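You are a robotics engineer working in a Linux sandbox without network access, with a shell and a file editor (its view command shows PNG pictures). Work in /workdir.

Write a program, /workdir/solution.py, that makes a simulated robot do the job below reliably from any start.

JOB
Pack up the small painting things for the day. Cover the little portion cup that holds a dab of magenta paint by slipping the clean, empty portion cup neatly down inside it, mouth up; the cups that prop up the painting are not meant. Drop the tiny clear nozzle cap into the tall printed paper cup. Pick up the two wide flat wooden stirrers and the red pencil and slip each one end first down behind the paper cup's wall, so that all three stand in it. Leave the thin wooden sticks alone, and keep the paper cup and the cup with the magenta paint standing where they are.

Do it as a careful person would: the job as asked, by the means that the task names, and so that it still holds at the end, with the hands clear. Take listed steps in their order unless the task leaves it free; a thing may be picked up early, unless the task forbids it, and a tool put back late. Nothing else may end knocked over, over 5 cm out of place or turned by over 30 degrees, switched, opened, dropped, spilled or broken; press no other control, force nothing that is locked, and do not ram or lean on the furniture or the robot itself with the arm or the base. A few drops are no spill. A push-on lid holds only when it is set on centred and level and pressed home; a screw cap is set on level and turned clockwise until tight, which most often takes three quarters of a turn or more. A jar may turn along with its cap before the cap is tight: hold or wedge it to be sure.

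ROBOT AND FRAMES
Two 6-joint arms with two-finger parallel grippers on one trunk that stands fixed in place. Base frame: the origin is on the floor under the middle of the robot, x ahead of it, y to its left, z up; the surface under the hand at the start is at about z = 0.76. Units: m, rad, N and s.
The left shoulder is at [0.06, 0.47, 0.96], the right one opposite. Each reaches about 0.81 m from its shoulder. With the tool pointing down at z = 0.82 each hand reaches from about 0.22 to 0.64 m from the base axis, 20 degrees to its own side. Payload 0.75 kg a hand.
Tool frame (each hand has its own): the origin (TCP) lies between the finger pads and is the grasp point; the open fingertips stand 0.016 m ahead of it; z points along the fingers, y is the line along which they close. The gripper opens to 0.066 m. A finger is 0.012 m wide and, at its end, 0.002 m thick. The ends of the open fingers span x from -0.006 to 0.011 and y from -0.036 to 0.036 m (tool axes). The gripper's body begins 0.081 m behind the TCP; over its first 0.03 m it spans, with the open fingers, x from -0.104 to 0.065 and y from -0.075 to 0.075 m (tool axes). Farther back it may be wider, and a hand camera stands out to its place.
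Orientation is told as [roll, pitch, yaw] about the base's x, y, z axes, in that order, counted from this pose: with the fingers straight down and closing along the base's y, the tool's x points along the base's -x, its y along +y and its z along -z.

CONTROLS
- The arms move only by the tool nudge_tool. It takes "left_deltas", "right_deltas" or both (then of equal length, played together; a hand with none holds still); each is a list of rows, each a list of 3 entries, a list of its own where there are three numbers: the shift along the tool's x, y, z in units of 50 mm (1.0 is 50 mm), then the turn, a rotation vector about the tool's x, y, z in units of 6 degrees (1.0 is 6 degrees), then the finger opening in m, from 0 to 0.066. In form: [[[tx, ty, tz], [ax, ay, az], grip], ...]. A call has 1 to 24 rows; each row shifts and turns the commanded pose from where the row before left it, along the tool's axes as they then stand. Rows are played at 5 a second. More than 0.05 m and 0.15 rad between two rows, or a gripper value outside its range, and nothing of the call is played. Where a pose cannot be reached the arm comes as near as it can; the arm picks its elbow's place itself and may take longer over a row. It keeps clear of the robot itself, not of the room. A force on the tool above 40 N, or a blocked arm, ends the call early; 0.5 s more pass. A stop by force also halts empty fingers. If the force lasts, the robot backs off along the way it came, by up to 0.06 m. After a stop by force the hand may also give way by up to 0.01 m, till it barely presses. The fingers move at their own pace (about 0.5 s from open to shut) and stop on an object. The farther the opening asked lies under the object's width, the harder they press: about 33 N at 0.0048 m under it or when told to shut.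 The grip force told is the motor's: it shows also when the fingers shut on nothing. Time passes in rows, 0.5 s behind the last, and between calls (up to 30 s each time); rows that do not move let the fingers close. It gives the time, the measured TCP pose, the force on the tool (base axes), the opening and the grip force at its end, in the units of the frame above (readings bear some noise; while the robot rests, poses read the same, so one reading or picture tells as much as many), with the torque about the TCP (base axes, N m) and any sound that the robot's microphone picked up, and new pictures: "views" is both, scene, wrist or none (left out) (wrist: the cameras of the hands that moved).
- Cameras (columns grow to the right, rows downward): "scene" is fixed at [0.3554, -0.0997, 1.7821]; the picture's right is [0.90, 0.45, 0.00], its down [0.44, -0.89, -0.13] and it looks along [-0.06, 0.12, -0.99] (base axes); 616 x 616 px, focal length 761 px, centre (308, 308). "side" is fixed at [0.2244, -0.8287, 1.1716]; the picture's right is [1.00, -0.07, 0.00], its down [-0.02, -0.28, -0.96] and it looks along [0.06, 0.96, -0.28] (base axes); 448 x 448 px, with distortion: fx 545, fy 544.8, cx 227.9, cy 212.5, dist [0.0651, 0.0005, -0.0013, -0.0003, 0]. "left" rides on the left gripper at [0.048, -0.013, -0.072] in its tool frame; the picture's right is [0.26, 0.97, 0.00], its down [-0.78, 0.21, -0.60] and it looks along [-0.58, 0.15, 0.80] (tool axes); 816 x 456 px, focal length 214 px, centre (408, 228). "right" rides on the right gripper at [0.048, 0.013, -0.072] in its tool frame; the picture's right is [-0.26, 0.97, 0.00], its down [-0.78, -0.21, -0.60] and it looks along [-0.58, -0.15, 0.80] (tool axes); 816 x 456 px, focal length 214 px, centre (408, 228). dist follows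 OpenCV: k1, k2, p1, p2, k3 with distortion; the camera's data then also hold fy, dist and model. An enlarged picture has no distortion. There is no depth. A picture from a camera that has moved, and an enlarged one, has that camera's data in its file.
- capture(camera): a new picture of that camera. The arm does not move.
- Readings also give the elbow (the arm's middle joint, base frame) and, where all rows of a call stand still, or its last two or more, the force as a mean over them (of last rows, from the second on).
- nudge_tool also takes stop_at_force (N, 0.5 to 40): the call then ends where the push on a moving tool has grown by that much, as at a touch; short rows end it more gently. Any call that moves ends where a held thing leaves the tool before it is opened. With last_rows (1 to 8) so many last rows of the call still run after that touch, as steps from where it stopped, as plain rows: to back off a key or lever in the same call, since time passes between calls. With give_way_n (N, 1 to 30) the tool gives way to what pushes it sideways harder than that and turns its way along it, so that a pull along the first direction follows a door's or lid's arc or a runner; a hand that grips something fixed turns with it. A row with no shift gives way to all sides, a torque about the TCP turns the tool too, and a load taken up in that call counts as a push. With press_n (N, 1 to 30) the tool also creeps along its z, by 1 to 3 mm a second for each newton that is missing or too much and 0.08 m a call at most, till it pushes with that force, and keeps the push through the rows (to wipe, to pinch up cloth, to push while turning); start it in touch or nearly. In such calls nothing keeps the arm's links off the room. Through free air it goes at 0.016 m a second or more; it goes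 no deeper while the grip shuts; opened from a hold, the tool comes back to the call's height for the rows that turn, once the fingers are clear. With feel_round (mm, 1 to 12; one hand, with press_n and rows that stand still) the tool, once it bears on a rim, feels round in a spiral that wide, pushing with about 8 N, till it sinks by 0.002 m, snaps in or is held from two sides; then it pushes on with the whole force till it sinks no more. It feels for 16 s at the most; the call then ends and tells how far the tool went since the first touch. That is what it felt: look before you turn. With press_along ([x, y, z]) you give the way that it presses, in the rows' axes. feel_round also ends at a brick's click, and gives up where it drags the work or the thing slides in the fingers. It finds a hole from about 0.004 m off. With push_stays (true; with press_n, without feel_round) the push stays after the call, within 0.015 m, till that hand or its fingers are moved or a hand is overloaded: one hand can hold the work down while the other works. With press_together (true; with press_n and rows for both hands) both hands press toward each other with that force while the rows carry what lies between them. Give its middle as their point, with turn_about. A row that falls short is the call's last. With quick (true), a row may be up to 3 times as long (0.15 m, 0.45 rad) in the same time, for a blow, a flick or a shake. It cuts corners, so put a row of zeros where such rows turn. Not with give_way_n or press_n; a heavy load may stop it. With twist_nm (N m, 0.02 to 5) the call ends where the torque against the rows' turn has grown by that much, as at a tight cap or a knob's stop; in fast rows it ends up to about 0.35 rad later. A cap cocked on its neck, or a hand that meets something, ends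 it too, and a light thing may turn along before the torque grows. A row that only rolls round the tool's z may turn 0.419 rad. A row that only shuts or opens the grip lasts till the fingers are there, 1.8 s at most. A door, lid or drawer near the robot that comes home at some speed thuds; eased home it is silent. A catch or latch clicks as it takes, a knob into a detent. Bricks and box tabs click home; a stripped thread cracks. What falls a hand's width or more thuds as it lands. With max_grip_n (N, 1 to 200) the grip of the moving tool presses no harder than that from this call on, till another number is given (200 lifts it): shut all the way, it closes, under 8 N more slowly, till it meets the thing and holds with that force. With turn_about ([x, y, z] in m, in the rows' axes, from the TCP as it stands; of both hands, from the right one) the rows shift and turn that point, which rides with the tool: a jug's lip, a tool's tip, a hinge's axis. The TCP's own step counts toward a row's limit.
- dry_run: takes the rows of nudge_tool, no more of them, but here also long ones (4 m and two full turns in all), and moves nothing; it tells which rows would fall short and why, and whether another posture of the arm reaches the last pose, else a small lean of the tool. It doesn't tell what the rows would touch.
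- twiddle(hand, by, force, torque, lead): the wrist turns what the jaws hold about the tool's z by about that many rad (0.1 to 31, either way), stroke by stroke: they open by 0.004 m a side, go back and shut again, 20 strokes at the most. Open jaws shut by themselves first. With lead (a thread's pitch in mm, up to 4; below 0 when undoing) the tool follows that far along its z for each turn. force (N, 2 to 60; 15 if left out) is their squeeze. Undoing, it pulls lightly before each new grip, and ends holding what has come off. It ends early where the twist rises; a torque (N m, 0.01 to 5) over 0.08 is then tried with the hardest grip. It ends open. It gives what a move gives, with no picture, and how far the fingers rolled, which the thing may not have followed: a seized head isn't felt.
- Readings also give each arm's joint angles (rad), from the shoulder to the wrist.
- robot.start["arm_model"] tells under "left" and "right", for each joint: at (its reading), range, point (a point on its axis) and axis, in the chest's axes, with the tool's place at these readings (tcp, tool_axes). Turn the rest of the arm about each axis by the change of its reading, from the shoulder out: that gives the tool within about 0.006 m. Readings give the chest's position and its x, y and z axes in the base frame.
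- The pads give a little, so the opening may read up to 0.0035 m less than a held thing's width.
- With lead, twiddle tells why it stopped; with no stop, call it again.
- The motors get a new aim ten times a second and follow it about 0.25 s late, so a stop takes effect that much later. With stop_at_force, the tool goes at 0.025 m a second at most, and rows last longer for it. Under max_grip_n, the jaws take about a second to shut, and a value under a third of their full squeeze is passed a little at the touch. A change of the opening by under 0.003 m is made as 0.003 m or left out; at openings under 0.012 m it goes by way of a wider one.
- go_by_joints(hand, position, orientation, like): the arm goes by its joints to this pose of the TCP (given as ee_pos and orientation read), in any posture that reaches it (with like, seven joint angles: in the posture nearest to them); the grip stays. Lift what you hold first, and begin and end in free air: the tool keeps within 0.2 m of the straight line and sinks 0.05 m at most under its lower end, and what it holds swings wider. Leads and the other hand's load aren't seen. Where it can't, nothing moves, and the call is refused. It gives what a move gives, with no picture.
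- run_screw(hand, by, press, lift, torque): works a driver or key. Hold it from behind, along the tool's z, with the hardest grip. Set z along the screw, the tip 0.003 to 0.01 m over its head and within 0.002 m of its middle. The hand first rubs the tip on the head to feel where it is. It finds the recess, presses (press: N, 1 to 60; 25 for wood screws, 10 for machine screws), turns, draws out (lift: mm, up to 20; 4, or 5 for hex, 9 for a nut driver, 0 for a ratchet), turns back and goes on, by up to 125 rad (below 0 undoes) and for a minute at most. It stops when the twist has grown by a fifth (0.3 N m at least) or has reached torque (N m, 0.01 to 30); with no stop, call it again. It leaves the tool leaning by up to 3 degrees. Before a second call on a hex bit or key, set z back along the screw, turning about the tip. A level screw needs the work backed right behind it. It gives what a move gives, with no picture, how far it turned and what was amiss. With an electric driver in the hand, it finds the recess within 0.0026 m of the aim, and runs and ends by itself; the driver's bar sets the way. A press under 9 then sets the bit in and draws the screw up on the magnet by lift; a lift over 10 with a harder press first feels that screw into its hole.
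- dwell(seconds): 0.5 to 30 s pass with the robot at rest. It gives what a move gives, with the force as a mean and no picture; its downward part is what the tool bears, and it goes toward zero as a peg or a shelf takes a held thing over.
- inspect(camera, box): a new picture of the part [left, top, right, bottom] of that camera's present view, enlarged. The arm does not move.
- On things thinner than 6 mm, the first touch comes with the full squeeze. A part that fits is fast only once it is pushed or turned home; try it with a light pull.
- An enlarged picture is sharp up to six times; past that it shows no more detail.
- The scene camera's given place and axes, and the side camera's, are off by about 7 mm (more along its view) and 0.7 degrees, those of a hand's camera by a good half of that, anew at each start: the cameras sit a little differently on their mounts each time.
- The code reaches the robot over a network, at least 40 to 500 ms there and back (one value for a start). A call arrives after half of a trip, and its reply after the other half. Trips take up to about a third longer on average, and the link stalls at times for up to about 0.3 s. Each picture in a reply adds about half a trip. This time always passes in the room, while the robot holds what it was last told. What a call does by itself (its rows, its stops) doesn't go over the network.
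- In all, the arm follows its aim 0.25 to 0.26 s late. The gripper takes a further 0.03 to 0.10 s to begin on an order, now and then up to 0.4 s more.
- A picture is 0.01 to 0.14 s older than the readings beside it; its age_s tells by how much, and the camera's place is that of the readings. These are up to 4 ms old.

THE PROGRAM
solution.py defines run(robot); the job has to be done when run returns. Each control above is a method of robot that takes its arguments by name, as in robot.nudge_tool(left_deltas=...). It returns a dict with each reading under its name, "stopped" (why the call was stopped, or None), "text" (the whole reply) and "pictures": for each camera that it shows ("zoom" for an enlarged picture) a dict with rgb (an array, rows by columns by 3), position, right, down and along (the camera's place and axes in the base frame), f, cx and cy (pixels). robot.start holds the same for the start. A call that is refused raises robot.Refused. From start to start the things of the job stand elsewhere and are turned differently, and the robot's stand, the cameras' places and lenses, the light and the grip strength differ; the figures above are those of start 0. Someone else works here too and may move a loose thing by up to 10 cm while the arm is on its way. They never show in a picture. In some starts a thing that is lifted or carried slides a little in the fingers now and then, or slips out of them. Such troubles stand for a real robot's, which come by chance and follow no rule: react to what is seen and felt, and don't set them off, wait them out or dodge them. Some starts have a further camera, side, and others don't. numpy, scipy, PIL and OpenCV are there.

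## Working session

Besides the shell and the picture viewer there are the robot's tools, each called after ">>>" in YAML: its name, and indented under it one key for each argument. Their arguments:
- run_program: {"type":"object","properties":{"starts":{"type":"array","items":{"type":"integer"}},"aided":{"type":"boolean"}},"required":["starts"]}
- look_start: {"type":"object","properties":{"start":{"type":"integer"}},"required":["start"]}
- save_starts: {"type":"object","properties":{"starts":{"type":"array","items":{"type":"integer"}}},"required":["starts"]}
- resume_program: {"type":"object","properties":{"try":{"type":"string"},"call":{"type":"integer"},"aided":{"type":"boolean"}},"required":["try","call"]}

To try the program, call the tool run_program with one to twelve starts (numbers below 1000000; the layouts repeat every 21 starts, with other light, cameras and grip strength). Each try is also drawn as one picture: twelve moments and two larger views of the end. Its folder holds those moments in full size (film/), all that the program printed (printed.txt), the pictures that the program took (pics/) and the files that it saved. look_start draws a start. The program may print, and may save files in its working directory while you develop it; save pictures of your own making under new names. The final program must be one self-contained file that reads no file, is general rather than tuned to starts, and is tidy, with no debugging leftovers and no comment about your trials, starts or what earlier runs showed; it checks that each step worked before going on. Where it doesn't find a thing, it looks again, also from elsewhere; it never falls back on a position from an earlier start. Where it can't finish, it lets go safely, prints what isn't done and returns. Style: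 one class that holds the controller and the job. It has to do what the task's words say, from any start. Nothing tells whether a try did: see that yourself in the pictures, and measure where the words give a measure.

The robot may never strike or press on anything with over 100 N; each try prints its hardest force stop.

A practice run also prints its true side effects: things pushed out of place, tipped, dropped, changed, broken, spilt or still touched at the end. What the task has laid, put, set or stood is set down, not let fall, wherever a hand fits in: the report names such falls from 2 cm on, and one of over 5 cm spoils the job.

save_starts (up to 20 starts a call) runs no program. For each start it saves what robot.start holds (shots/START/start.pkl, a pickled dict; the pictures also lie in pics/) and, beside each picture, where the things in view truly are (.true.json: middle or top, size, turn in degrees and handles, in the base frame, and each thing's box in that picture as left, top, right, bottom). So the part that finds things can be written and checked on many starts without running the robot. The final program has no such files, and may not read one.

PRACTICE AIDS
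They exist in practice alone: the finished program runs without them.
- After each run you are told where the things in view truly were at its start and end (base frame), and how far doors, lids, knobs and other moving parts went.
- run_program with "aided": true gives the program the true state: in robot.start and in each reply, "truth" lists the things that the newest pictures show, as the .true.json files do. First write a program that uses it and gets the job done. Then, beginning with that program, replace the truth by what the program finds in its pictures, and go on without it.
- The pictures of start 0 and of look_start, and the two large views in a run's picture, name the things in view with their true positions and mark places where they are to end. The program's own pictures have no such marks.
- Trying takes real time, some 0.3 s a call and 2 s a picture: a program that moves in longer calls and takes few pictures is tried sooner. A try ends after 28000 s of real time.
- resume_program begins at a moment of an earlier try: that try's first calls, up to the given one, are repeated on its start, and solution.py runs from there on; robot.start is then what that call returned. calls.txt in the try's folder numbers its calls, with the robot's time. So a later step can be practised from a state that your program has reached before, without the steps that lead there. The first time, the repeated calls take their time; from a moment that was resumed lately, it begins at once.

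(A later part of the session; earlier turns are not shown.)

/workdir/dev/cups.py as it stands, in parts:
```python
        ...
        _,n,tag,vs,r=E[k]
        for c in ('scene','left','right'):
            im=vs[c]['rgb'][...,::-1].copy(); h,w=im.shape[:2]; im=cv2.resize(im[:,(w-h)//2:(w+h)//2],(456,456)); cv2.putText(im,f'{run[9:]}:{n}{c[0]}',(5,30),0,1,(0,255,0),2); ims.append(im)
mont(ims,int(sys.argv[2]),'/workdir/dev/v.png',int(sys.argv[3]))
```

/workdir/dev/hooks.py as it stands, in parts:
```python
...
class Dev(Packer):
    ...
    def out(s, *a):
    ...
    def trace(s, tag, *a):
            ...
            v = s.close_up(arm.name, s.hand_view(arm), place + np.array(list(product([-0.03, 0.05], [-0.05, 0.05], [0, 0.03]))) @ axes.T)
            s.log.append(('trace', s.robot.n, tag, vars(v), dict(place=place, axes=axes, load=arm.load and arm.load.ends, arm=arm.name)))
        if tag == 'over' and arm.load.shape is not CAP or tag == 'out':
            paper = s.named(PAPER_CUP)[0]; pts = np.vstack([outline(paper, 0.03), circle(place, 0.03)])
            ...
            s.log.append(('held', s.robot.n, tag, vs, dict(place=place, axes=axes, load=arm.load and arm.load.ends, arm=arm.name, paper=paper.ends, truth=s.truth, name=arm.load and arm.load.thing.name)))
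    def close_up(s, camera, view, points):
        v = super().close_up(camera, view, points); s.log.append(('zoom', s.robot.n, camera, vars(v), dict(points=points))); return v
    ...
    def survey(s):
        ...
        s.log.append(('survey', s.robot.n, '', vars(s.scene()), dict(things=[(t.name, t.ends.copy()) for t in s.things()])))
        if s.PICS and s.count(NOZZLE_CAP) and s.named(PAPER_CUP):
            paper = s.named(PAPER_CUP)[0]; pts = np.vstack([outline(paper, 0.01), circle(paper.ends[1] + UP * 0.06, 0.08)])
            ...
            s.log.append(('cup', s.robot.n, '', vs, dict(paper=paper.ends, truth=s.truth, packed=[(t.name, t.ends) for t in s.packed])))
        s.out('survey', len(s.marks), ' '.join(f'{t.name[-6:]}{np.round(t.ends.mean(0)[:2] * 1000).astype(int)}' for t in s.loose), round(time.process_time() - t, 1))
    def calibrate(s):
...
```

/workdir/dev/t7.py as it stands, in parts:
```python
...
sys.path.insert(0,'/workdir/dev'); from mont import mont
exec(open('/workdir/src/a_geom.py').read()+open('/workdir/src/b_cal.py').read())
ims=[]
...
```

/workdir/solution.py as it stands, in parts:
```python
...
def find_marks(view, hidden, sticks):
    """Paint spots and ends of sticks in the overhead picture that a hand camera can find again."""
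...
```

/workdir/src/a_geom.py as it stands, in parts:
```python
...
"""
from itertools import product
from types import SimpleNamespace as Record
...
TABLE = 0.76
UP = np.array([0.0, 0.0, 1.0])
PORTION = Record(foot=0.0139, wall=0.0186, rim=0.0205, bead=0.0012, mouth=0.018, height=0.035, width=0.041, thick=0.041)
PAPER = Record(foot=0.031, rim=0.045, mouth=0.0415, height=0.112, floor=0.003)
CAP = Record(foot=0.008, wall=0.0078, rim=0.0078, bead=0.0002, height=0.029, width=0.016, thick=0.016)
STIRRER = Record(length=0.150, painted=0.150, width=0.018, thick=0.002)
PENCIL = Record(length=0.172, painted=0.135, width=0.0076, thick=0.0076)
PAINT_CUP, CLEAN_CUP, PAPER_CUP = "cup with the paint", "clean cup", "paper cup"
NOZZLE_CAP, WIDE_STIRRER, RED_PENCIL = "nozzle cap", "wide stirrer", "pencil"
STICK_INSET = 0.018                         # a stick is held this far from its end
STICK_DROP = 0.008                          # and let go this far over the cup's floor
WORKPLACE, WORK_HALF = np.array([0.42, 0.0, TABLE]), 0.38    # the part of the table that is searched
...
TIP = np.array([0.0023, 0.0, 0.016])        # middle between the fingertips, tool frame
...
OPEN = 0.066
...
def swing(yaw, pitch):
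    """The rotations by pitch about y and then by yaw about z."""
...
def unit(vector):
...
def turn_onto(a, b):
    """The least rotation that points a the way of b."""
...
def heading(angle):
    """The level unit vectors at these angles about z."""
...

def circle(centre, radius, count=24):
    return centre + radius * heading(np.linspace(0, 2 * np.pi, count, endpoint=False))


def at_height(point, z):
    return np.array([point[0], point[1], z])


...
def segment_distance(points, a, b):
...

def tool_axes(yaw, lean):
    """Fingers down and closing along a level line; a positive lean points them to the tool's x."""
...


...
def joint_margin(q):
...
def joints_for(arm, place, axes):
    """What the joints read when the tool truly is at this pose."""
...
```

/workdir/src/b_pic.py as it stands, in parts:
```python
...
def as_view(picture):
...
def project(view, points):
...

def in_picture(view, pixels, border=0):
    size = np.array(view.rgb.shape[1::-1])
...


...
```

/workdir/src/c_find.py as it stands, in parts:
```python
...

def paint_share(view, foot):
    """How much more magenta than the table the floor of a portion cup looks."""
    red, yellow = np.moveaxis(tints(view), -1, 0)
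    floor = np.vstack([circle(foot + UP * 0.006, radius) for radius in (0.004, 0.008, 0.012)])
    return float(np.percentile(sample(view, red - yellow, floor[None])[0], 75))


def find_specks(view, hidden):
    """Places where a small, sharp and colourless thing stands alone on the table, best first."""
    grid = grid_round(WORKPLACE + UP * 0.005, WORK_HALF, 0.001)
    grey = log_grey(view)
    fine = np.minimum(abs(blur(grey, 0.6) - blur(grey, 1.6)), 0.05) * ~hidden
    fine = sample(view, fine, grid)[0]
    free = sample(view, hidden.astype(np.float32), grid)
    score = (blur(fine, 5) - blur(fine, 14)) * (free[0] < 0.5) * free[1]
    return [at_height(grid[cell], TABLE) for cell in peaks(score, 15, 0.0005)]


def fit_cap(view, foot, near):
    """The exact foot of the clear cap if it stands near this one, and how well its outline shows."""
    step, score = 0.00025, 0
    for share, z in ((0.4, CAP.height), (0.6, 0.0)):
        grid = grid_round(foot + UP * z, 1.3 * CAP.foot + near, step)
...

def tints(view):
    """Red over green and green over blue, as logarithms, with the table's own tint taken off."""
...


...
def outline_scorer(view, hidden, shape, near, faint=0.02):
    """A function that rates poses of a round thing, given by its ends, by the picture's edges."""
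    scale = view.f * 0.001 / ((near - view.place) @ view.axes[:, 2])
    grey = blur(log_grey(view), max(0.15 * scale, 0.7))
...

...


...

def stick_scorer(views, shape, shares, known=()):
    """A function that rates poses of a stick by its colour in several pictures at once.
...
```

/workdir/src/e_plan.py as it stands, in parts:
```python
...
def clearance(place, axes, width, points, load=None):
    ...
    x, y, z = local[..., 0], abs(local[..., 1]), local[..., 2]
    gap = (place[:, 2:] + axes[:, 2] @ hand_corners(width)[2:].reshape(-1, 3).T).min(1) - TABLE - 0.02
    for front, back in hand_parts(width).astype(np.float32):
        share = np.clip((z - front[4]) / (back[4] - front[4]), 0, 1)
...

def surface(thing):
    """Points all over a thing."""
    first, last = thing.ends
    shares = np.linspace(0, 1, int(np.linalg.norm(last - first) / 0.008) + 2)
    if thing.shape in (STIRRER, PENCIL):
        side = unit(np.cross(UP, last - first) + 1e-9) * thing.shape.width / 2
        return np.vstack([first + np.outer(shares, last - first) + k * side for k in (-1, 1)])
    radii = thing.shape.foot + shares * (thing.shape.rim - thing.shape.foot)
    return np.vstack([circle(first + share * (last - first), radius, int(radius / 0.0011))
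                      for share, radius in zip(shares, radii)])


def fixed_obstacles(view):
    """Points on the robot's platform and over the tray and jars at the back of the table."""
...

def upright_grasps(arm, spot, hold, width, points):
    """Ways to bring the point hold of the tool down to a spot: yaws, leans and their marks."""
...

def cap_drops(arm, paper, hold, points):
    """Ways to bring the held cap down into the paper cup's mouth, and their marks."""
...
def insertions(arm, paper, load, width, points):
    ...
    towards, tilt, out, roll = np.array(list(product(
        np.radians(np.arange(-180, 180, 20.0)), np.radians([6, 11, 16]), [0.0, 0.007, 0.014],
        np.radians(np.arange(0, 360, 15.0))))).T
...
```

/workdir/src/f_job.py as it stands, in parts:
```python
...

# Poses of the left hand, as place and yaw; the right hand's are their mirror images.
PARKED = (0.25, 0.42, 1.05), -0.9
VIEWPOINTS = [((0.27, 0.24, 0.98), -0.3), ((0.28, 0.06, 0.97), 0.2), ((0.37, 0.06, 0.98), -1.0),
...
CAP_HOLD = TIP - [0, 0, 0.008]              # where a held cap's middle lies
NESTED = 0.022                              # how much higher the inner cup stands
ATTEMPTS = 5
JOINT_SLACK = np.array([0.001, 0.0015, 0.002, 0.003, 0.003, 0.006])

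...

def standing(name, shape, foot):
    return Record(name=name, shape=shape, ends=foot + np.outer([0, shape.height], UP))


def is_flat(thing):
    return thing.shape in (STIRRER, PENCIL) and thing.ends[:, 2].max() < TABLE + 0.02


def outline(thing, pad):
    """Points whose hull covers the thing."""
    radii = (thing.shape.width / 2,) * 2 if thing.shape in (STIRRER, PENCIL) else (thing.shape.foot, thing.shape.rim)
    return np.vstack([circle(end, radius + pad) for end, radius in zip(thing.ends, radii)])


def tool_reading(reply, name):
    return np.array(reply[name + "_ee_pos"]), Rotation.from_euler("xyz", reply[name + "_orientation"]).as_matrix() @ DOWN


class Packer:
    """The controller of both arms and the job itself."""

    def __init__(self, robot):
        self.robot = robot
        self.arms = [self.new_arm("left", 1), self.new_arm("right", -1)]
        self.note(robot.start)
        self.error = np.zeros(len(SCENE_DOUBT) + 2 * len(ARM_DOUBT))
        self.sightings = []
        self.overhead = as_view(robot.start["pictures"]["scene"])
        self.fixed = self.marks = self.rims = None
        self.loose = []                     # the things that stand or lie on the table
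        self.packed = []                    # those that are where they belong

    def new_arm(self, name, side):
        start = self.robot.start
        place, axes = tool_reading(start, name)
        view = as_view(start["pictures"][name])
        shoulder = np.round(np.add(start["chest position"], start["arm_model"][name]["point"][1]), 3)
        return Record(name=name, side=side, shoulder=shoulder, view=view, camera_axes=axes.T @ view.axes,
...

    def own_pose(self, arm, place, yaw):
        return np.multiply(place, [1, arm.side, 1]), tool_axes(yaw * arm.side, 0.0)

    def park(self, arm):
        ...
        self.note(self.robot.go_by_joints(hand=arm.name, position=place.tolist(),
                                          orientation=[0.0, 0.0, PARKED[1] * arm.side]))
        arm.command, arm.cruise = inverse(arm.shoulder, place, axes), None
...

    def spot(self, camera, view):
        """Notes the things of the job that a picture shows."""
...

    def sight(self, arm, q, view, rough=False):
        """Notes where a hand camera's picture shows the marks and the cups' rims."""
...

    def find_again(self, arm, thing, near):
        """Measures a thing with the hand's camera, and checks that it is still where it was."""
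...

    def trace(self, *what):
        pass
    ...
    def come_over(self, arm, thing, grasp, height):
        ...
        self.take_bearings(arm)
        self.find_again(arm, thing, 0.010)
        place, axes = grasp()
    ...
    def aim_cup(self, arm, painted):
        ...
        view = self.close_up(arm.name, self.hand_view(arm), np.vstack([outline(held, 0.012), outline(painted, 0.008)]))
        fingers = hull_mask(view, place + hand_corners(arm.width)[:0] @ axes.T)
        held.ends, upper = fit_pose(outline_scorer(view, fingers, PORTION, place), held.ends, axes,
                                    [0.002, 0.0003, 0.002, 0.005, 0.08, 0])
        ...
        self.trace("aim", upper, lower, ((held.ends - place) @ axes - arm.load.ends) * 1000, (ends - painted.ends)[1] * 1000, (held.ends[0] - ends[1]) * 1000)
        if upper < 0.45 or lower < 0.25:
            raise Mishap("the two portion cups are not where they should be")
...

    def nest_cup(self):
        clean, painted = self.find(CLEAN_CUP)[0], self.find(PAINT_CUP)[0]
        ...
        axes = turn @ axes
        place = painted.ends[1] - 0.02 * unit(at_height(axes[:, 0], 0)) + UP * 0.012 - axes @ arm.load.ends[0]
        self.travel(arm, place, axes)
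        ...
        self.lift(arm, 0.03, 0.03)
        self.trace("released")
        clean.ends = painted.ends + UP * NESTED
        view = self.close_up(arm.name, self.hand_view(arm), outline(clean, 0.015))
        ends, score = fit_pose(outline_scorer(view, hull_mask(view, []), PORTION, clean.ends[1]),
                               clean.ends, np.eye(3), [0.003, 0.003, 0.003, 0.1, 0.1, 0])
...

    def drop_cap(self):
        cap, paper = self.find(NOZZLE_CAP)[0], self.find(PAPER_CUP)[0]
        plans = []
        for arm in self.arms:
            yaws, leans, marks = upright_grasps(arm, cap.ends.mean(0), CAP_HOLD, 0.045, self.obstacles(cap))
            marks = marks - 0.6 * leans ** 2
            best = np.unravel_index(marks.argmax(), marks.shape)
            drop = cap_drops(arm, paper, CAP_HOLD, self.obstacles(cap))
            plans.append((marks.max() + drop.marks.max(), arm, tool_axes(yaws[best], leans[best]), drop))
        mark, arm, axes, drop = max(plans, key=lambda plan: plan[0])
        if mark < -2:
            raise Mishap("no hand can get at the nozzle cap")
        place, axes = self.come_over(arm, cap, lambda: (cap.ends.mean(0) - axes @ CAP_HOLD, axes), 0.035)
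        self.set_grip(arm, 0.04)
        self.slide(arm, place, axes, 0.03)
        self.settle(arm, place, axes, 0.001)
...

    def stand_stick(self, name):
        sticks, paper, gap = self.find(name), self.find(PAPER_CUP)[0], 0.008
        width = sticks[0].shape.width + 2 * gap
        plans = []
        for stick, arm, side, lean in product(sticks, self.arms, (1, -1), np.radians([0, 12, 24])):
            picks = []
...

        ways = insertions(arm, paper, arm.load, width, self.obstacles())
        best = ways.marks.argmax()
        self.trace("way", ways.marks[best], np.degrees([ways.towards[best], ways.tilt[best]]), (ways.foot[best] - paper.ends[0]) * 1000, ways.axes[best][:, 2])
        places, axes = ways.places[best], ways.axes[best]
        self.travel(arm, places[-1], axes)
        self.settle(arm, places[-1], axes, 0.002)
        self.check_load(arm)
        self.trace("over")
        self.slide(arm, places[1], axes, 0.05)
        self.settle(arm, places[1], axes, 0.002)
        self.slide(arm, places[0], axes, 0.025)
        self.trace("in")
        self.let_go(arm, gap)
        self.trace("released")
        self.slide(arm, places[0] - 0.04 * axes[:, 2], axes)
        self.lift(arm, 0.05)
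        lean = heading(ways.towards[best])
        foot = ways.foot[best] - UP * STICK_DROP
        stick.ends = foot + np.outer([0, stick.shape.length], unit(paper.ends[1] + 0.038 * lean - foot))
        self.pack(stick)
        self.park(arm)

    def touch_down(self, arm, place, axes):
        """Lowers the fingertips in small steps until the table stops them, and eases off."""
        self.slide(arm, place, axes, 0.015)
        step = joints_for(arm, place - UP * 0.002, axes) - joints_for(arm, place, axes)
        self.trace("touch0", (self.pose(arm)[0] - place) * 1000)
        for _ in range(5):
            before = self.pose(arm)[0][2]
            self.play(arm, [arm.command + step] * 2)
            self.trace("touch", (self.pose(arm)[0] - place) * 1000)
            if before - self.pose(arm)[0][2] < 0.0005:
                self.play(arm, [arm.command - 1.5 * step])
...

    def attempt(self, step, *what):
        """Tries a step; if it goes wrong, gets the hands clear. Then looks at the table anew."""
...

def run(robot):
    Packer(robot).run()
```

```bash
cd /workdir; python3 - <<'E'
def edit(p):
    global s,path; path=p; s=open(p).read()
def save(): open(path,'w').write(s)
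def between(a,b=None):
    i=s.index(a); return s[i:s.index(b,i)] if b else s[i:]
def rep(a,b):
    global s
    assert a in s,a; s=s.replace(a,b)

edit('src/c_find.py')
rep(between('def find_specks(','def tints('),'''def find_specks(view, hidden):
    """Places on the table where sharp edges of several directions meet, best first."""
    grid = grid_round(WORKPLACE + UP * 0.005, WORK_HALF, 0.001)
    grey = log_grey(view)
    fine = blur(grey, 0.6) - blur(grey, 1.4)
    slope = cv2.Sobel(fine, -1, 1, 0) + 1j * cv2.Sobel(fine, -1, 0, 1)
    field = (slope / np.hypot(abs(slope), 0.07)) ** 2 * ~hidden
    parts, seen = sample(view, np.dstack([abs(field), field.real, field.imag]).astype(np.float32), grid)
    close, wide = (part[..., 0] - np.hypot(part[..., 1], part[..., 2]) for part in (blur(parts, 5), blur(parts, 14)))
    table = cv2.medianBlur(np.uint8(brightness(view) > 0.65), 7).astype(np.float32)
    score = (close - wide) * seen * (sample(view, table, grid)[0] > 0.5)
    return [at_height(grid[cell], TABLE) for cell in peaks(score, 15, 0.01)]


''')
rep(between('def stick_scorer('),'''def stick_scorer(views, shape, near, shares):
    """A function that rates poses of a stick by its colour in several pictures at once.

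    It looks at these shares of the way between the ends, except where known sticks are.
    """
    fields = []
    for view in views:
        scale = pixels_per_mm(view, near)
        colour = blur(stick_colour(view, shape), 0.4 * scale)
        wide = cv2.dilate(colour, np.ones((2 * round(1.5 * scale) + 1,) * 2))
        middle = blur(colour, 250 * shape.width * scale)
        fields.append([0.6 * blur(wide, spread * scale) + 0.4 * middle for spread in (2.5, 1.5, 1.0)])

    def score(ends, stage, known=()):
        points = ends[:, :1] + shares[:, None] * (ends[:, 1:] - ends[:, :1])
        values = np.array([sample(view, field[stage], points)[0] for view, field in zip(views, fields)])
        values = 0.7 * values.min(0) + 0.3 * values.mean(0)
        for other in known:
            values = values * (segment_distance(points, *other) > shape.width)
        return values.mean(1)
    return score


def find_standing(views, paper, shape, most):
    """The ends, foot first, of the sticks of this shape that stand in the paper cup."""
    feet = grid_round(paper.ends[0] + UP * PAPER.floor, PAPER.foot, 0.005).reshape(-1, 3)
    feet = feet[np.linalg.norm(feet - feet.mean(0), axis=1) < PAPER.foot - 0.003]
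    rests = np.vstack([circle(paper.ends[1], PAPER.mouth - inset, 72) for inset in (0.002, 0.007, 0.014, 0.022)])
    poses = np.array(list(product(feet, rests)))
    poses[:, 1] = poses[:, 0] + unit(poses[:, 1] - poses[:, 0]) * shape.length
    found = []
    scorer = partial(stick_scorer(views, shape, paper.ends[1], np.linspace(0.095, 0.143, 13) / shape.length), known=found)
    while len(found) < most:
        ends, score = fit_pose(scorer, poses[scorer(poses, 0).argmax()], np.eye(3), [0.003, 0.003, 0.001, 0.04, 0.04, 0])
        if score < 0.45:
            break
        found.append(ends)
    return found


''')
rep("scale = view.f * 0.001 / ((near - view.place) @ view.axes[:, 2])","scale = pixels_per_mm(view, near)")
save()

edit('src/b_pic.py')
rep('def in_picture(','''def pixels_per_mm(view, point):
    return view.f * 0.001 / max((point - view.place) @ view.axes[:, 2], 0.03)


def in_picture(''')
save()

edit('src/a_geom.py')
rep("from itertools","from functools import partial\nfrom itertools")
rep(between('def circle(','def at_height('),'''def frame_along(way):
    """Axes whose z points this way and whose y is level."""
    return swing(np.arctan2(way[1], way[0]), np.arctan2(np.hypot(way[0], way[1]), way[2]))


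def circle(centre, radius, count=24, axis=UP):
    return centre + radius * heading(np.linspace(0, 2 * np.pi, count, endpoint=False)) @ frame_along(axis).T


''')
rep("PORTION = Record(","PORTION = Record(")
save()

edit('src/e_plan.py')
rep(between('def surface(','def fixed_obstacles('),'''def surface(thing):
    """Points all over a thing."""
    first, last = thing.ends
    shares = np.linspace(0, 1, int(np.linalg.norm(last - first) / 0.008) + 2)
    if is_flat(thing):
        side = unit(np.cross(UP, last - first)) * thing.shape.width / 2
        return np.vstack([first + np.outer(shares, last - first) + k * side for k in (-1, 1)])
    return np.vstack([circle(first + share * (last - first), radius, max(int(radius / 0.0011), 4), last - first)
                      for share, radius in zip(shares, np.interp(shares, [0, 1], radii(thing.shape)))])


''')
rep(between('def upright_grasps(','def cap_drops('),'''def grasps(arm, spot, frame, hold, width, points):
    """Ways to bring the point hold of the tool down to a spot, by lean and by yaw in a frame."""
    yaws, leans = np.meshgrid(np.radians(np.arange(-180, 180, 10.0)), np.radians(np.arange(-50, 51, 5.0)))
    axes = frame @ tool_axes(yaws.ravel(), leans.ravel())
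    marks = rate(arm, above(spot - axes @ hold, [0, 0.04, 0.09]), axes, width, points)
    return Record(yaws=yaws, leans=leans, axes=axes.reshape(*yaws.shape, 3, 3), marks=marks.reshape(yaws.shape))


''')
rep("""    gap = (place[:, 2:] + axes[:, 2] @ hand_corners(width)[2:].reshape(-1, 3).T).min(1) - TABLE - 0.02
""","""    heights = place[:, 2:] + axes[:, 2] @ hand_corners(width).reshape(-1, 3).T - TABLE
    gap = np.minimum(0.02 + 3 * heights[:, :16].min(1), heights[:, 16:].min(1) - 0.02)
""")
rep("[0.0, 0.007, 0.014],","[0.0, 0.007, 0.014, 0.019],")
save()

edit('src/f_job.py')
head=between('def standing(','def tool_reading(')
rep(head,'')
rep("PARKED = (0.25, 0.42, 1.05), -0.9","PARKED = (0.25, 0.42, 1.05), -1.35, -0.4")
rep("as place and yaw;","as place, yaw and lean;")
rep("""    def own_pose(self, arm, place, yaw):
        return np.multiply(place, [1, arm.side, 1]), tool_axes(yaw * arm.side, 0.0)""","""    def own_pose(self, arm, place, yaw, lean=0.0):
        return np.multiply(place, [1, arm.side, 1]), tool_axes(yaw * arm.side, lean)""")
rep("orientation=[0.0, 0.0, PARKED[1] * arm.side]","orientation=[0.0, PARKED[2], PARKED[1] * arm.side]")
rep(between('    def spot(','    def sight('),'''    def forget(self, name):
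        self.loose, self.packed = ([t for t in things if t.name != name] for things in (self.loose, self.packed))

    def pack(self, *things):
        self.loose = [thing for thing in self.loose if not any(thing is other for other in things)]
        self.packed += things

    def spot(self, camera, view):
        """Notes the things of the job that a picture shows."""
        for foot in [] if self.named(PAPER_CUP) else find_cups(view, PAPER)[:1]:
            self.add(standing(PAPER_CUP, PAPER, fit_cup(view, foot, PAPER, 0.004)[0]))
        for foot in find_cups(view, PORTION):
            foot, score = fit_cup(view, foot, PORTION, 0.003)
            if score > 0.85:
                name = PAINT_CUP if shows_paint(view, foot) and not self.count(PAINT_CUP) else CLEAN_CUP
                if name == PAINT_CUP:
                    self.forget(name)
                self.add(standing(name, PORTION, foot))
        hidden = self.covered(view)
        for name, shape in ((WIDE_STIRRER, STIRRER), (RED_PENCIL, PENCIL)):
            for ends in find_sticks(view, hidden, shape):
                ends, score = fit_stick(view, hidden, shape, ends, 0.008)
                if score > 0.3:
                    self.add(Record(name=name, shape=shape, ends=ends))
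        for name, shape, near, least in ((CLEAN_CUP, PORTION, 0.025, 0.3), (NOZZLE_CAP, CAP, 0.012, 0.3)):
            if not self.named(name) and not self.count(name):
                self.spot_by_outline(camera, view, name, shape, near, least)
        for paper in self.named(PAPER_CUP) if not self.named(NOZZLE_CAP) else []:
            self.spot_cap_inside(self.close_up(camera, view, outline(paper, 0.02)), paper)

    def spot_by_outline(self, camera, view, name, shape, near, least):
        """Looks closely at each speck on the table for a round thing, standing or lying."""
        fits = []
        for spot in find_specks(view, hull_mask(view, [outline(thing, 0.004) for thing in self.things()]))[:5]:
            zoom = self.close_up(camera, view, outline(standing(name, shape, spot), near + 0.012))
            fits.append(fit_round(zoom, self.covered(zoom), shape, spot, near))
            if fits[-1][1] > least + 0.08:
                break
        self.trace("specks", name, np.array([fit[1] for fit in fits]))
        ends, score = max(fits, key=lambda fit: fit[1], default=(None, 0))
        if score > least:
            self.add(Record(name=name, shape=shape, ends=ends))

    def spot_cap_inside(self, view, paper):
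        hidden = ~hull_mask(view, [circle(paper.ends[1], PAPER.mouth - 0.003)])
        hidden |= grow(stick_colour(view, STIRRER) + stick_colour(view, PENCIL) > 0.7, 4)
        ends, score = fit_round(view, hidden, CAP, paper.ends[0] + UP * PAPER.floor, PAPER.foot - CAP.foot)
        self.trace("inside", score, (ends - paper.ends[0]) * 1000)
        if score > 0.25:
            self.forget(NOZZLE_CAP)
            self.pack(Record(name=NOZZLE_CAP, shape=CAP, ends=ends))

    def views_of(self, points, *without):
        """Enlarged pictures of these points from above and from the hands."""
        return [self.close_up("scene", self.scene(), points)] + [
            self.close_up(arm.name, self.hand_view(arm), points) for arm in self.arms if arm not in without]

    def survey(self):
        """Finds all things anew, with both arms parked."""
        self.overhead = as_view(self.robot.capture(camera="scene")["pictures"]["scene"])
        view = self.scene()
        self.fixed = fixed_obstacles(view)
        papers, self.loose = self.named(PAPER_CUP), self.named(PAINT_CUP)
        for paper in papers:
            foot, score = fit_cup(view, paper.ends[0], PAPER, 0.012)
            if score > 0.45:
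                self.add(standing(PAPER_CUP, PAPER, foot))
        for paper in self.named(PAPER_CUP) if self.count(NOZZLE_CAP) or not self.steps_left(NOZZLE_CAP) else []:
            views = self.views_of(np.vstack([outline(paper, 0.01), circle(paper.ends[1] + UP * 0.06, 0.08)]))
            for name, shape in ((WIDE_STIRRER, STIRRER), (RED_PENCIL, PENCIL)):
                self.forget(name)
                for ends in find_standing(views, paper, shape, WANTED[name]):
                    self.pack(Record(name=name, shape=shape, ends=ends))
        self.spot("scene", view)
        for painted in self.named(PAINT_CUP):
            if not self.named(CLEAN_CUP) and not shows_paint(view, painted.ends[0]):
                self.loose.append(standing(CLEAN_CUP, PORTION, painted.ends[0] + UP * NESTED))
        self.marks = find_marks(view, self.covered(view, 0.006), [t for t in self.loose if is_flat(t)])
        self.rims = [Record(pixel=project(view, t.ends[1]), z=t.ends[1, 2], thing=t)
                     for t in self.loose if t.shape in (PORTION, PAPER) and stands_on_table(t)]

    def steps_left(self, name):
        return self.tries[name] < ATTEMPTS * WANTED.get(name, 1) and self.count(name) < WANTED.get(name, 1)

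    def look_for(self, name):
        """If the overhead picture showed no thing of this name, looks for it with the hands."""
        for arm in self.arms:
            poses = [self.own_pose(arm, *viewpoint) for viewpoint in VIEWPOINTS]
            for paper in self.named(PAPER_CUP) if name == NOZZLE_CAP else []:
                axes = tool_axes(-0.9 * arm.side, 0.3)
                poses.insert(0, (paper.ends[1] + UP * 0.19 - axes @ (TIP - arm.camera_axes @ arm.tip_in_camera), axes))
            for place, axes in poses:
                if not self.named(name) and self.count(name) < WANTED.get(name, 1):
                    if joint_margin(joints_for(arm, place, axes)) > 0:
                        self.travel(arm, place, axes)
                        picture = self.robot.capture(camera=arm.name)["pictures"][arm.name]
                        self.spot(arm.name, self.hand_view(arm, picture))
            if arm.cruise:
                self.park(arm)

    def find(self, name):
        self.look_for(name)
        if not self.named(name):
            raise Mishap(f"no {name} is to be seen")
        return self.named(name)[0]

''')
rep(between('    def find_again(','    def trace('),'''    def find_again(self, view, thing, near):
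        """Measures a thing in an enlarged picture, and checks that it is still where it was."""
        if is_flat(thing):
            ends, score = fit_stick(view, dark_parts(view, 0.3) | self.covered(view), thing.shape, thing.ends, near)
            least = 0.25
        elif stands_on_table(thing) and thing.shape is not CAP:
            foot, score = fit_cup(view, thing.ends[0], thing.shape, near)
            ends, least = thing.ends + foot - thing.ends[0], 0.65 if thing.shape is PORTION else 0.3
        else:
            stacked = thing.ends[0, 2] > TABLE + PORTION.foot + 0.003
            spread = [near / 2, near / 2] + ([0.004, 0.2, 0.2, 0] if stacked else [0.0005, 0.005, 0.005, 0.08])
            scorer = outline_scorer(view, hull_mask(view, []), thing.shape, thing.ends[1])
            (ends, score), least = fit_pose(scorer, thing.ends, np.eye(3), spread), 0.2
        self.trace("find_again", thing.name, score, (ends - thing.ends) * 1000)
        if score < least:
            raise Mishap(f"the {thing.name} is not where it was")
        thing.ends = ends

    def look_at(self, arm, thing, near):
        self.find_again(self.close_up(arm.name, self.hand_view(arm), outline(thing, near + 0.012)), thing, near)

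''')
rep("self.find_again(arm, ","self.look_at(arm, ")
rep("        fingers = hull_mask(view, place + hand_corners(arm.width)[:0] @ axes.T)\n","")
rep("outline_scorer(view, fingers,","outline_scorer(view, hull_mask(view, []),")
rep("upper < 0.45 or lower < 0.25","upper < 0.28 or lower < 0.13")
rep(between('    def nest_cup(','        place = painted.ends[1] - 0.02'),'''    def plan_cup(self, cup, foot, *without):
        """The arm and its axes for taking the clean cup, and for setting it upright on this foot."""
        frame = frame_along(axis_of(cup))
        upright = turn_onto(frame[:, 2], UP) @ frame
        plans = []
        for arm in self.arms:
            pick = grasps(arm, cup.ends[1], frame, CUP_HOLD, OPEN, self.obstacles(cup, *without[:is_stacked(cup)]))
            put = grasps(arm, foot + UP * PORTION.height, upright, CUP_HOLD, OPEN, self.obstacles(cup, *without))
            marks = pick.marks - 0.6 * pick.leans ** 2 - 0.1 * (pick.leans > 0.2)
            marks = marks[:, :, None] + put.marks[:, None] - 0.02 * (pick.yaws[0, :, None] - put.yaws[0]) ** 2
            i, j, k = np.unravel_index(marks.argmax(), marks.shape)
            plans.append((marks.max(), arm, pick.axes[i, j], put.axes[i, k]))
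        mark, *plan = max(plans, key=lambda plan: plan[0])
        self.trace("plan", mark, plan[0].name, plan[1][:, 2], plan[2][:, 2])
        if mark < -2.2:
            raise Mishap("no hand can get at the clean cup")
        return plan

    def reach_round(self, arm, thing, axes, hold, share, height):
        """Brings the hand over a round thing; the point hold is to meet this share of its height."""
        planned = axis_of(thing)

        def grasp():
            turned = turn_onto(planned, axis_of(thing)) @ axes
            return thing.ends[0] + share * (thing.ends[1] - thing.ends[0]) - turned @ hold, turned
        return self.come_over(arm, thing, grasp, height)

    def pick_up(self, arm, thing, place, axes, force):
        self.slide(arm, place, axes, 0.03)
        self.settle(arm, place, axes, 0.001)
        self.take(arm, thing, thing.ends, force)
        self.trace("taken")
        self.lift(arm, 0.05)
        self.check_load(arm)

    def stand_cup_up(self, cup):
        """Sets the clean cup upright where it lies."""
        foot = at_height(cup.ends.mean(0), TABLE + 0.002)
        arm, picking, axes = self.plan_cup(cup, foot)
        self.pick_up(arm, cup, *self.reach_round(arm, cup, picking, CUP_HOLD, 1, 0.035), 4)
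        place = foot - axes @ arm.load.ends[0]
        self.travel(arm, place + UP * 0.04, axes)
        self.trace("turned")
        self.slide(arm, place, axes, 0.025)
        self.let_go(arm, 0.012)
        self.trace("stood")
        self.lift(arm, 0.07, 0.04)
        self.park(arm)

    def nest_cup(self):
        clean, painted = self.find(CLEAN_CUP), self.find(PAINT_CUP)
        if axis_of(clean)[2] < 0.5:
            return self.stand_cup_up(clean)
        arm, picking, axes = self.plan_cup(clean, painted.ends[0] + UP * NESTED, painted)
        place, picking = self.reach_round(arm, clean, picking, CUP_HOLD, 1, 0.025)
        if not is_nested(clean, painted):
            self.pick_up(arm, clean, place, picking, 4)
            self.slip_cup_in(arm, axes, painted)
            clean.ends = painted.ends + UP * NESTED
            self.look_at(arm, clean, 0.006)
        self.lift(arm, 0.04)
        if not is_nested(clean, painted):
            raise Mishap("the clean cup sits askew")
        self.pack(clean, painted)
        self.park(arm)

    def slip_cup_in(self, arm, axes, painted):
        """Centres the held cup over the other by sight, lowers it in, and lets go."""
''')
rep(between('        self.trace("released")\n        clean.ends = painted.ends + UP * NESTED\n        view','        place, axes = self.come_over(arm, cap'),'''
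    def drop_cap(self):
        cap, paper = self.find(NOZZLE_CAP), self.find(PAPER_CUP)
        way = axis_of(cap)
        plans = []
        for arm in self.arms:
            pick = grasps(arm, cap.ends.mean(0), swing(np.arctan2(way[1], way[0]), 0), CAP_HOLD, 0.04, self.obstacles(cap))
            marks = pick.marks - 0.6 * pick.leans ** 2 - 10 * (pick.axes[..., 1] @ way) ** 2
            drop = cap_drops(arm, paper, CAP_HOLD, self.obstacles(cap))
            plans.append((marks.max() + drop.marks.max(), arm, pick.axes.reshape(-1, 3, 3)[marks.argmax()], drop))
        mark, arm, axes, drop = max(plans, key=lambda plan: plan[0])
        self.trace("plan", mark, arm.name, axes[:, 2])
        if mark < -2.2:
            raise Mishap("no hand can get at the nozzle cap")
''')
rep(between('        place, axes = self.come_over(arm, cap','    def stand_stick('),'''        hold = CAP_HOLD if stands_on_table(cap) else CAP_HOLD + [0, 0, 0.004]
        place, axes = self.reach_round(arm, cap, axes, hold, 0.5, 0.035)
        self.set_grip(arm, 0.04)
        self.pick_up(arm, cap, place, axes, 5)
        places, axes = drop.places[drop.marks.argmax()], drop.axes[drop.marks.argmax()]
        self.travel(arm, places[-1], axes)
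        self.settle(arm, places[-1], axes, 0.002)
        planned = paper.ends[0]
        self.look_at(arm, paper, 0.010)
        places = places + paper.ends[0] - planned
        self.slide(arm, places[0], axes, 0.04)
        self.check_load(arm)
        self.trace("in")
        self.let_go(arm, 0.005)
        self.forget(NOZZLE_CAP)
        self.slide(arm, places[-1], axes)
        self.park(arm)

    def measure_held_stick(self, arm, paper):
        """Measures how the held stick hangs over the paper cup, from above and from the other hand."""
        place, axes = self.pose(arm)
        load = arm.load
        ends = place + load.ends @ axes.T
        views = self.views_of(np.vstack([outline(paper, 0.02), circle(ends[0], 0.03)]), arm)
        self.find_again(views[0], paper, 0.010)
        shares = np.linspace(0.04, load.shape.length - 0.02, 16) / load.shape.length
        found, score = fit_pose(stick_scorer(views, load.shape, ends.mean(0), shares), ends[::-1], axes,
                                [0.003, 0.002, 0.003, 0.015, 0.1, 0.015])
        self.trace("held", score, (found[::-1] - ends) @ axes * 1000)
        if score > 0.4:
            load.ends = (found[::-1] - place) @ axes

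''')
rep("np.linspace(0.04, load.shape.length - 0.02, 16) / load.shape.length","np.linspace(0.02, load.shape.length - 0.04, 16) / load.shape.length")
rep("sticks, paper, gap = self.find(name), self.find(PAPER_CUP)[0], 0.008\n        width = sticks[0].shape.width + 2 * gap","gap = 0.008\n        width, paper = self.find(name).shape.width + 2 * gap, self.find(PAPER_CUP)")
rep("product(sticks, self.arms","product(self.named(name), self.arms")
rep(between('        ways = insertions(arm, paper, arm.load','    def touch_down('),'''        ways = insertions(arm, paper, arm.load, width, self.obstacles())
        for _ in range(3):
            best = ways.marks.argmax()
            self.trace("way", ways.marks[best], np.degrees([ways.towards[best], ways.tilt[best]]), (ways.foot[best] - paper.ends[0]) * 1000, ways.axes[best][:, 2])
            places, axes = ways.places[best], ways.axes[best]
            self.travel(arm, places[-1], axes)
            self.settle(arm, places[-1], axes, 0.002)
            self.check_load(arm)
            self.trace("over")
            planned = axes @ arm.load.ends[1] - paper.ends[0]
            self.measure_held_stick(arm, paper)
            miss = at_height(axes @ arm.load.ends[1] - paper.ends[0] - planned, 0)
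            if np.linalg.norm(miss) < 0.008:
                break
            ways = insertions(arm, paper, arm.load, width, self.obstacles())
        else:
            raise Mishap(f"the {name} does not stay put in the fingers")
        places = places - miss
        self.slide(arm, places[2], axes, 0.03)
        self.slide(arm, places[1], axes, 0.05)
        self.settle(arm, places[1], axes, 0.002)
        self.slide(arm, places[0], axes, 0.025)
        self.trace("in")
        self.let_go(arm, gap)
        self.slide(arm, places[0] - 0.04 * axes[:, 2], axes)
        self.lift(arm, 0.05)
        foot = ways.foot[best] - UP * STICK_DROP
        rest = paper.ends[1] + PAPER.mouth * heading(ways.towards[best])
        stick.ends = foot + np.outer([0, stick.shape.length], unit(rest - foot))
        self.park(arm)

''')
rep(between('    def attempt(','def run(robot)'),'''    def attempt(self, name):
        """Tries to pack one thing; if that goes wrong, gets the hands clear. Then looks anew."""
        self.tries[name] += 1
        try:
            self.look_for(name)
            if self.count(name) < WANTED[name]:
                if not self.named(name):
                    raise Mishap(f"no {name} is to be seen")
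                {CLEAN_CUP: self.nest_cup, NOZZLE_CAP: self.drop_cap}.get(name, partial(self.stand_stick, name))()
        except Mishap as mishap:
            print(f"Retrying: {mishap}.")
            self.trace("MISHAP", mishap)
            for arm in self.arms:
                if arm.cruise:
                    self.withdraw(arm)
        self.survey()

    def run(self):
        for arm in self.arms:
            self.park(arm)
        self.survey()
        self.calibrate()
        for name in WANTED:
            while self.steps_left(name):
                self.attempt(name)
        for name in WANTED:
            if self.count(name) < WANTED[name]:
                print(f"Not done: the {name} is not packed.")


''')
rep("ATTEMPTS = 5\n","WANTED = {CLEAN_CUP: 1, NOZZLE_CAP: 1, WIDE_STIRRER: 2, RED_PENCIL: 1}     # in the job's order\nATTEMPTS = 5\n")
rep("        self.packed = []    ","        self.tries = Counter()\n        self.packed = []    ")
rep("NESTED = 0.022                              # how much higher the inner cup stands\n","")
rep("stacked = thing.ends[0, 2] > TABLE + PORTION.foot + 0.003\n            ","")
rep("if stacked else","if is_stacked(thing) else")
rep("if arm not in without]","if all(arm is not o for o in without)]")
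save()

edit('src/a_geom.py')
rep("from functools","from collections import Counter\nfrom functools")
rep("STICK_INSET = ","NESTED = 0.022                              # how much higher the inner portion cup stands\nSTICK_INSET = ")
rep("def tool_axes(",'''def standing(name, shape, foot):
    return Record(name=name, shape=shape, ends=foot + np.outer([0, shape.height], UP))


def axis_of(thing):
    return unit(thing.ends[1] - thing.ends[0])


def radii(shape):
    return (shape.width / 2,) * 2 if shape in (STIRRER, PENCIL) else (shape.foot, shape.rim)


def outline(thing, pad):
    """Points whose hull covers the thing."""
    way = axis_of(thing)
    return np.vstack([circle(end + sign * pad * way * (way[2] < 0.5), radius + pad, axis=way)
                      for end, radius, sign in zip(thing.ends, radii(thing.shape), (-1, 1))])


def is_flat(thing):
    return thing.shape in (STIRRER, PENCIL) and thing.ends[:, 2].max() < TABLE + 0.02


def stands_on_table(thing):
    return axis_of(thing)[2] > 0.9 and thing.ends[0, 2] < TABLE + 0.005


def is_stacked(thing):
    return bool(thing.ends[0, 2] > TABLE + PORTION.foot + 0.003)


def is_nested(inner, outer):
    offset = inner.ends[1] - outer.ends[1] - UP * NESTED
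    return abs(offset[2]) < 0.0035 and np.linalg.norm(offset) < 0.008 and axis_of(inner)[2] > 0.99


def tool_axes(''')
save()
edit('src/c_find.py')
rep('def paint_share(view, foot):\n    """How much more magenta than the table the floor of a portion cup looks."""','def shows_paint(view, foot):\n    """Whether the floor of a portion cup looks more magenta than the table."""')
rep("return float(np.percentile(sample(view, red - yellow, floor[None])[0], 75))","return np.percentile(sample(view, red - yellow, floor[None])[0], 75) > 0.12")
save()

edit('dev/hooks.py')
rep(between("        if tag == 'over' and","    def close_up(s,"),'''    def views_of(s, points, *without):
        vs = super().views_of(points, *without); paper = s.named(PAPER_CUP)[0]; d = dict(paper=paper.ends, truth=s.truth)
        for arm in without: d.update(zip(('place', 'axes'), s.pose(arm)), load=arm.load.ends, name=arm.load.thing.name)
        s.log.append(('held' if without else 'cup', s.robot.n, '', [vars(v) for v in vs], d)); return vs
''')
rep(between("        if s.PICS and s.count(NOZZLE_CAP)","        s.out('survey'"),"")
rep("for t in s.loose)","for t in s.loose), '| packed', ' '.join(t.name[-3:] for t in s.packed)")
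rep("s.log.append(('trace', s.robot.n, tag, vars(v),","s.log.append(('trace', s.robot.n, tag, vars(v),")
save()
E
sed -i "s/for c in ('scene','left','right'):/for c in range(len(vs)):/; s/{n}{c\[0\]}/{n}/" dev/cups.py; dev/build.sh dev/hooks.py; python3 -m pyflakes solution.py 2>/dev/null | head; df -h /workdir | tail -1; du -sh runs
```

```text
1682 solution.py
/dev/vda        252G  4.0G   78G   5% /
2.3G	runs
```

>>> run_program:
  starts: [9,10]
  aided: true

```text
start 9: the program ran to its end; ended at 411 s after 230 calls; force stops 0; side effects: none; picture: runs/013_start9/film.png
truly, at the start (base frame, m): clean portion cup middle [0.384, 0.042, 0.777], turned 137.0 degrees; clean portion cup middle [0.29, 0.026, 0.777], turned 24.0 degrees; nozzle cap middle [0.238, -0.091, 0.775], turned 147.0 degrees; paper cup middle [0.42, -0.06, 0.816], turned -90.0 degrees; wide stirrer middle [0.4, 0.17, 0.761], turned 0.0 degrees; wide stirrer middle [0.34, 0.12, 0.761], turned 0.0 degrees; pencil middle [0.4, -0.199, 0.764], turned 144.0 degrees; small riser cup middle [0.626, -0.045, 0.78], turned -90.0 degrees
truly, at the end (base frame, m): clean portion cup middle [0.29, 0.025, 0.799], turned 138.0 degrees; clean portion cup middle [0.29, 0.025, 0.777], turned 24.0 degrees; nozzle cap middle [0.421, -0.059, 0.78], turned 143.0 degrees; paper cup middle [0.42, -0.06, 0.816], turned -90.0 degrees; wide stirrer middle [0.419, -0.028, 0.839], turned 88.0 degrees; wide stirrer middle [0.415, -0.092, 0.838], turned -100.0 degrees; pencil middle [0.388, -0.049, 0.85], turned -21.0 degrees; lid middle [0.55, -0.45, 0.842], turned -90.0 degrees; black paint tub middle [0.55, -0.45, 0.803], turned -90.0 degrees

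start 10: the program ran to its end; ended at 568 s after 278 calls; force stops 0; side effects: none; picture: runs/013_start10/film.png
truly, at the start (base frame, m): clean portion cup middle [0.449, -0.014, 0.777], turned 147.0 degrees; clean portion cup middle [0.358, 0.003, 0.777], turned -89.0 degrees; nozzle cap middle [0.299, -0.151, 0.775], turned 160.0 degrees; paper cup middle [0.47, -0.11, 0.816], turned -90.0 degrees; wide stirrer middle [0.456, 0.133, 0.761], turned -179.0 degrees; wide stirrer middle [0.383, 0.063, 0.761], turned 178.0 degrees; pencil middle [0.45, -0.24, 0.764], turned -90.0 degrees
truly, at the end (base frame, m): clean portion cup middle [0.358, 0.003, 0.799], turned 148.0 degrees; clean portion cup middle [0.358, 0.003, 0.777], turned -89.0 degrees; nozzle cap middle [0.473, -0.11, 0.78], turned 45.0 degrees; paper cup middle [0.47, -0.11, 0.816], turned -90.0 degrees; wide stirrer middle [0.498, -0.102, 0.84], turned 12.0 degrees; wide stirrer middle [0.463, -0.133, 0.835], turned 105.0 degrees; pencil middle [0.495, -0.131, 0.849], turned -50.0 degrees; lid middle [0.6, -0.5, 0.842], turned -90.0 degrees; black paint tub middle [0.6, -0.5, 0.803], turned -90.0 degrees
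Retrying: the clean cup is not where it was.
Retrying: no hand can get at the nozzle cap.
Retrying: no hand can get at the nozzle cap.
Retrying: no hand can get at the nozzle cap.
Retrying: no hand can get at the nozzle cap.
```

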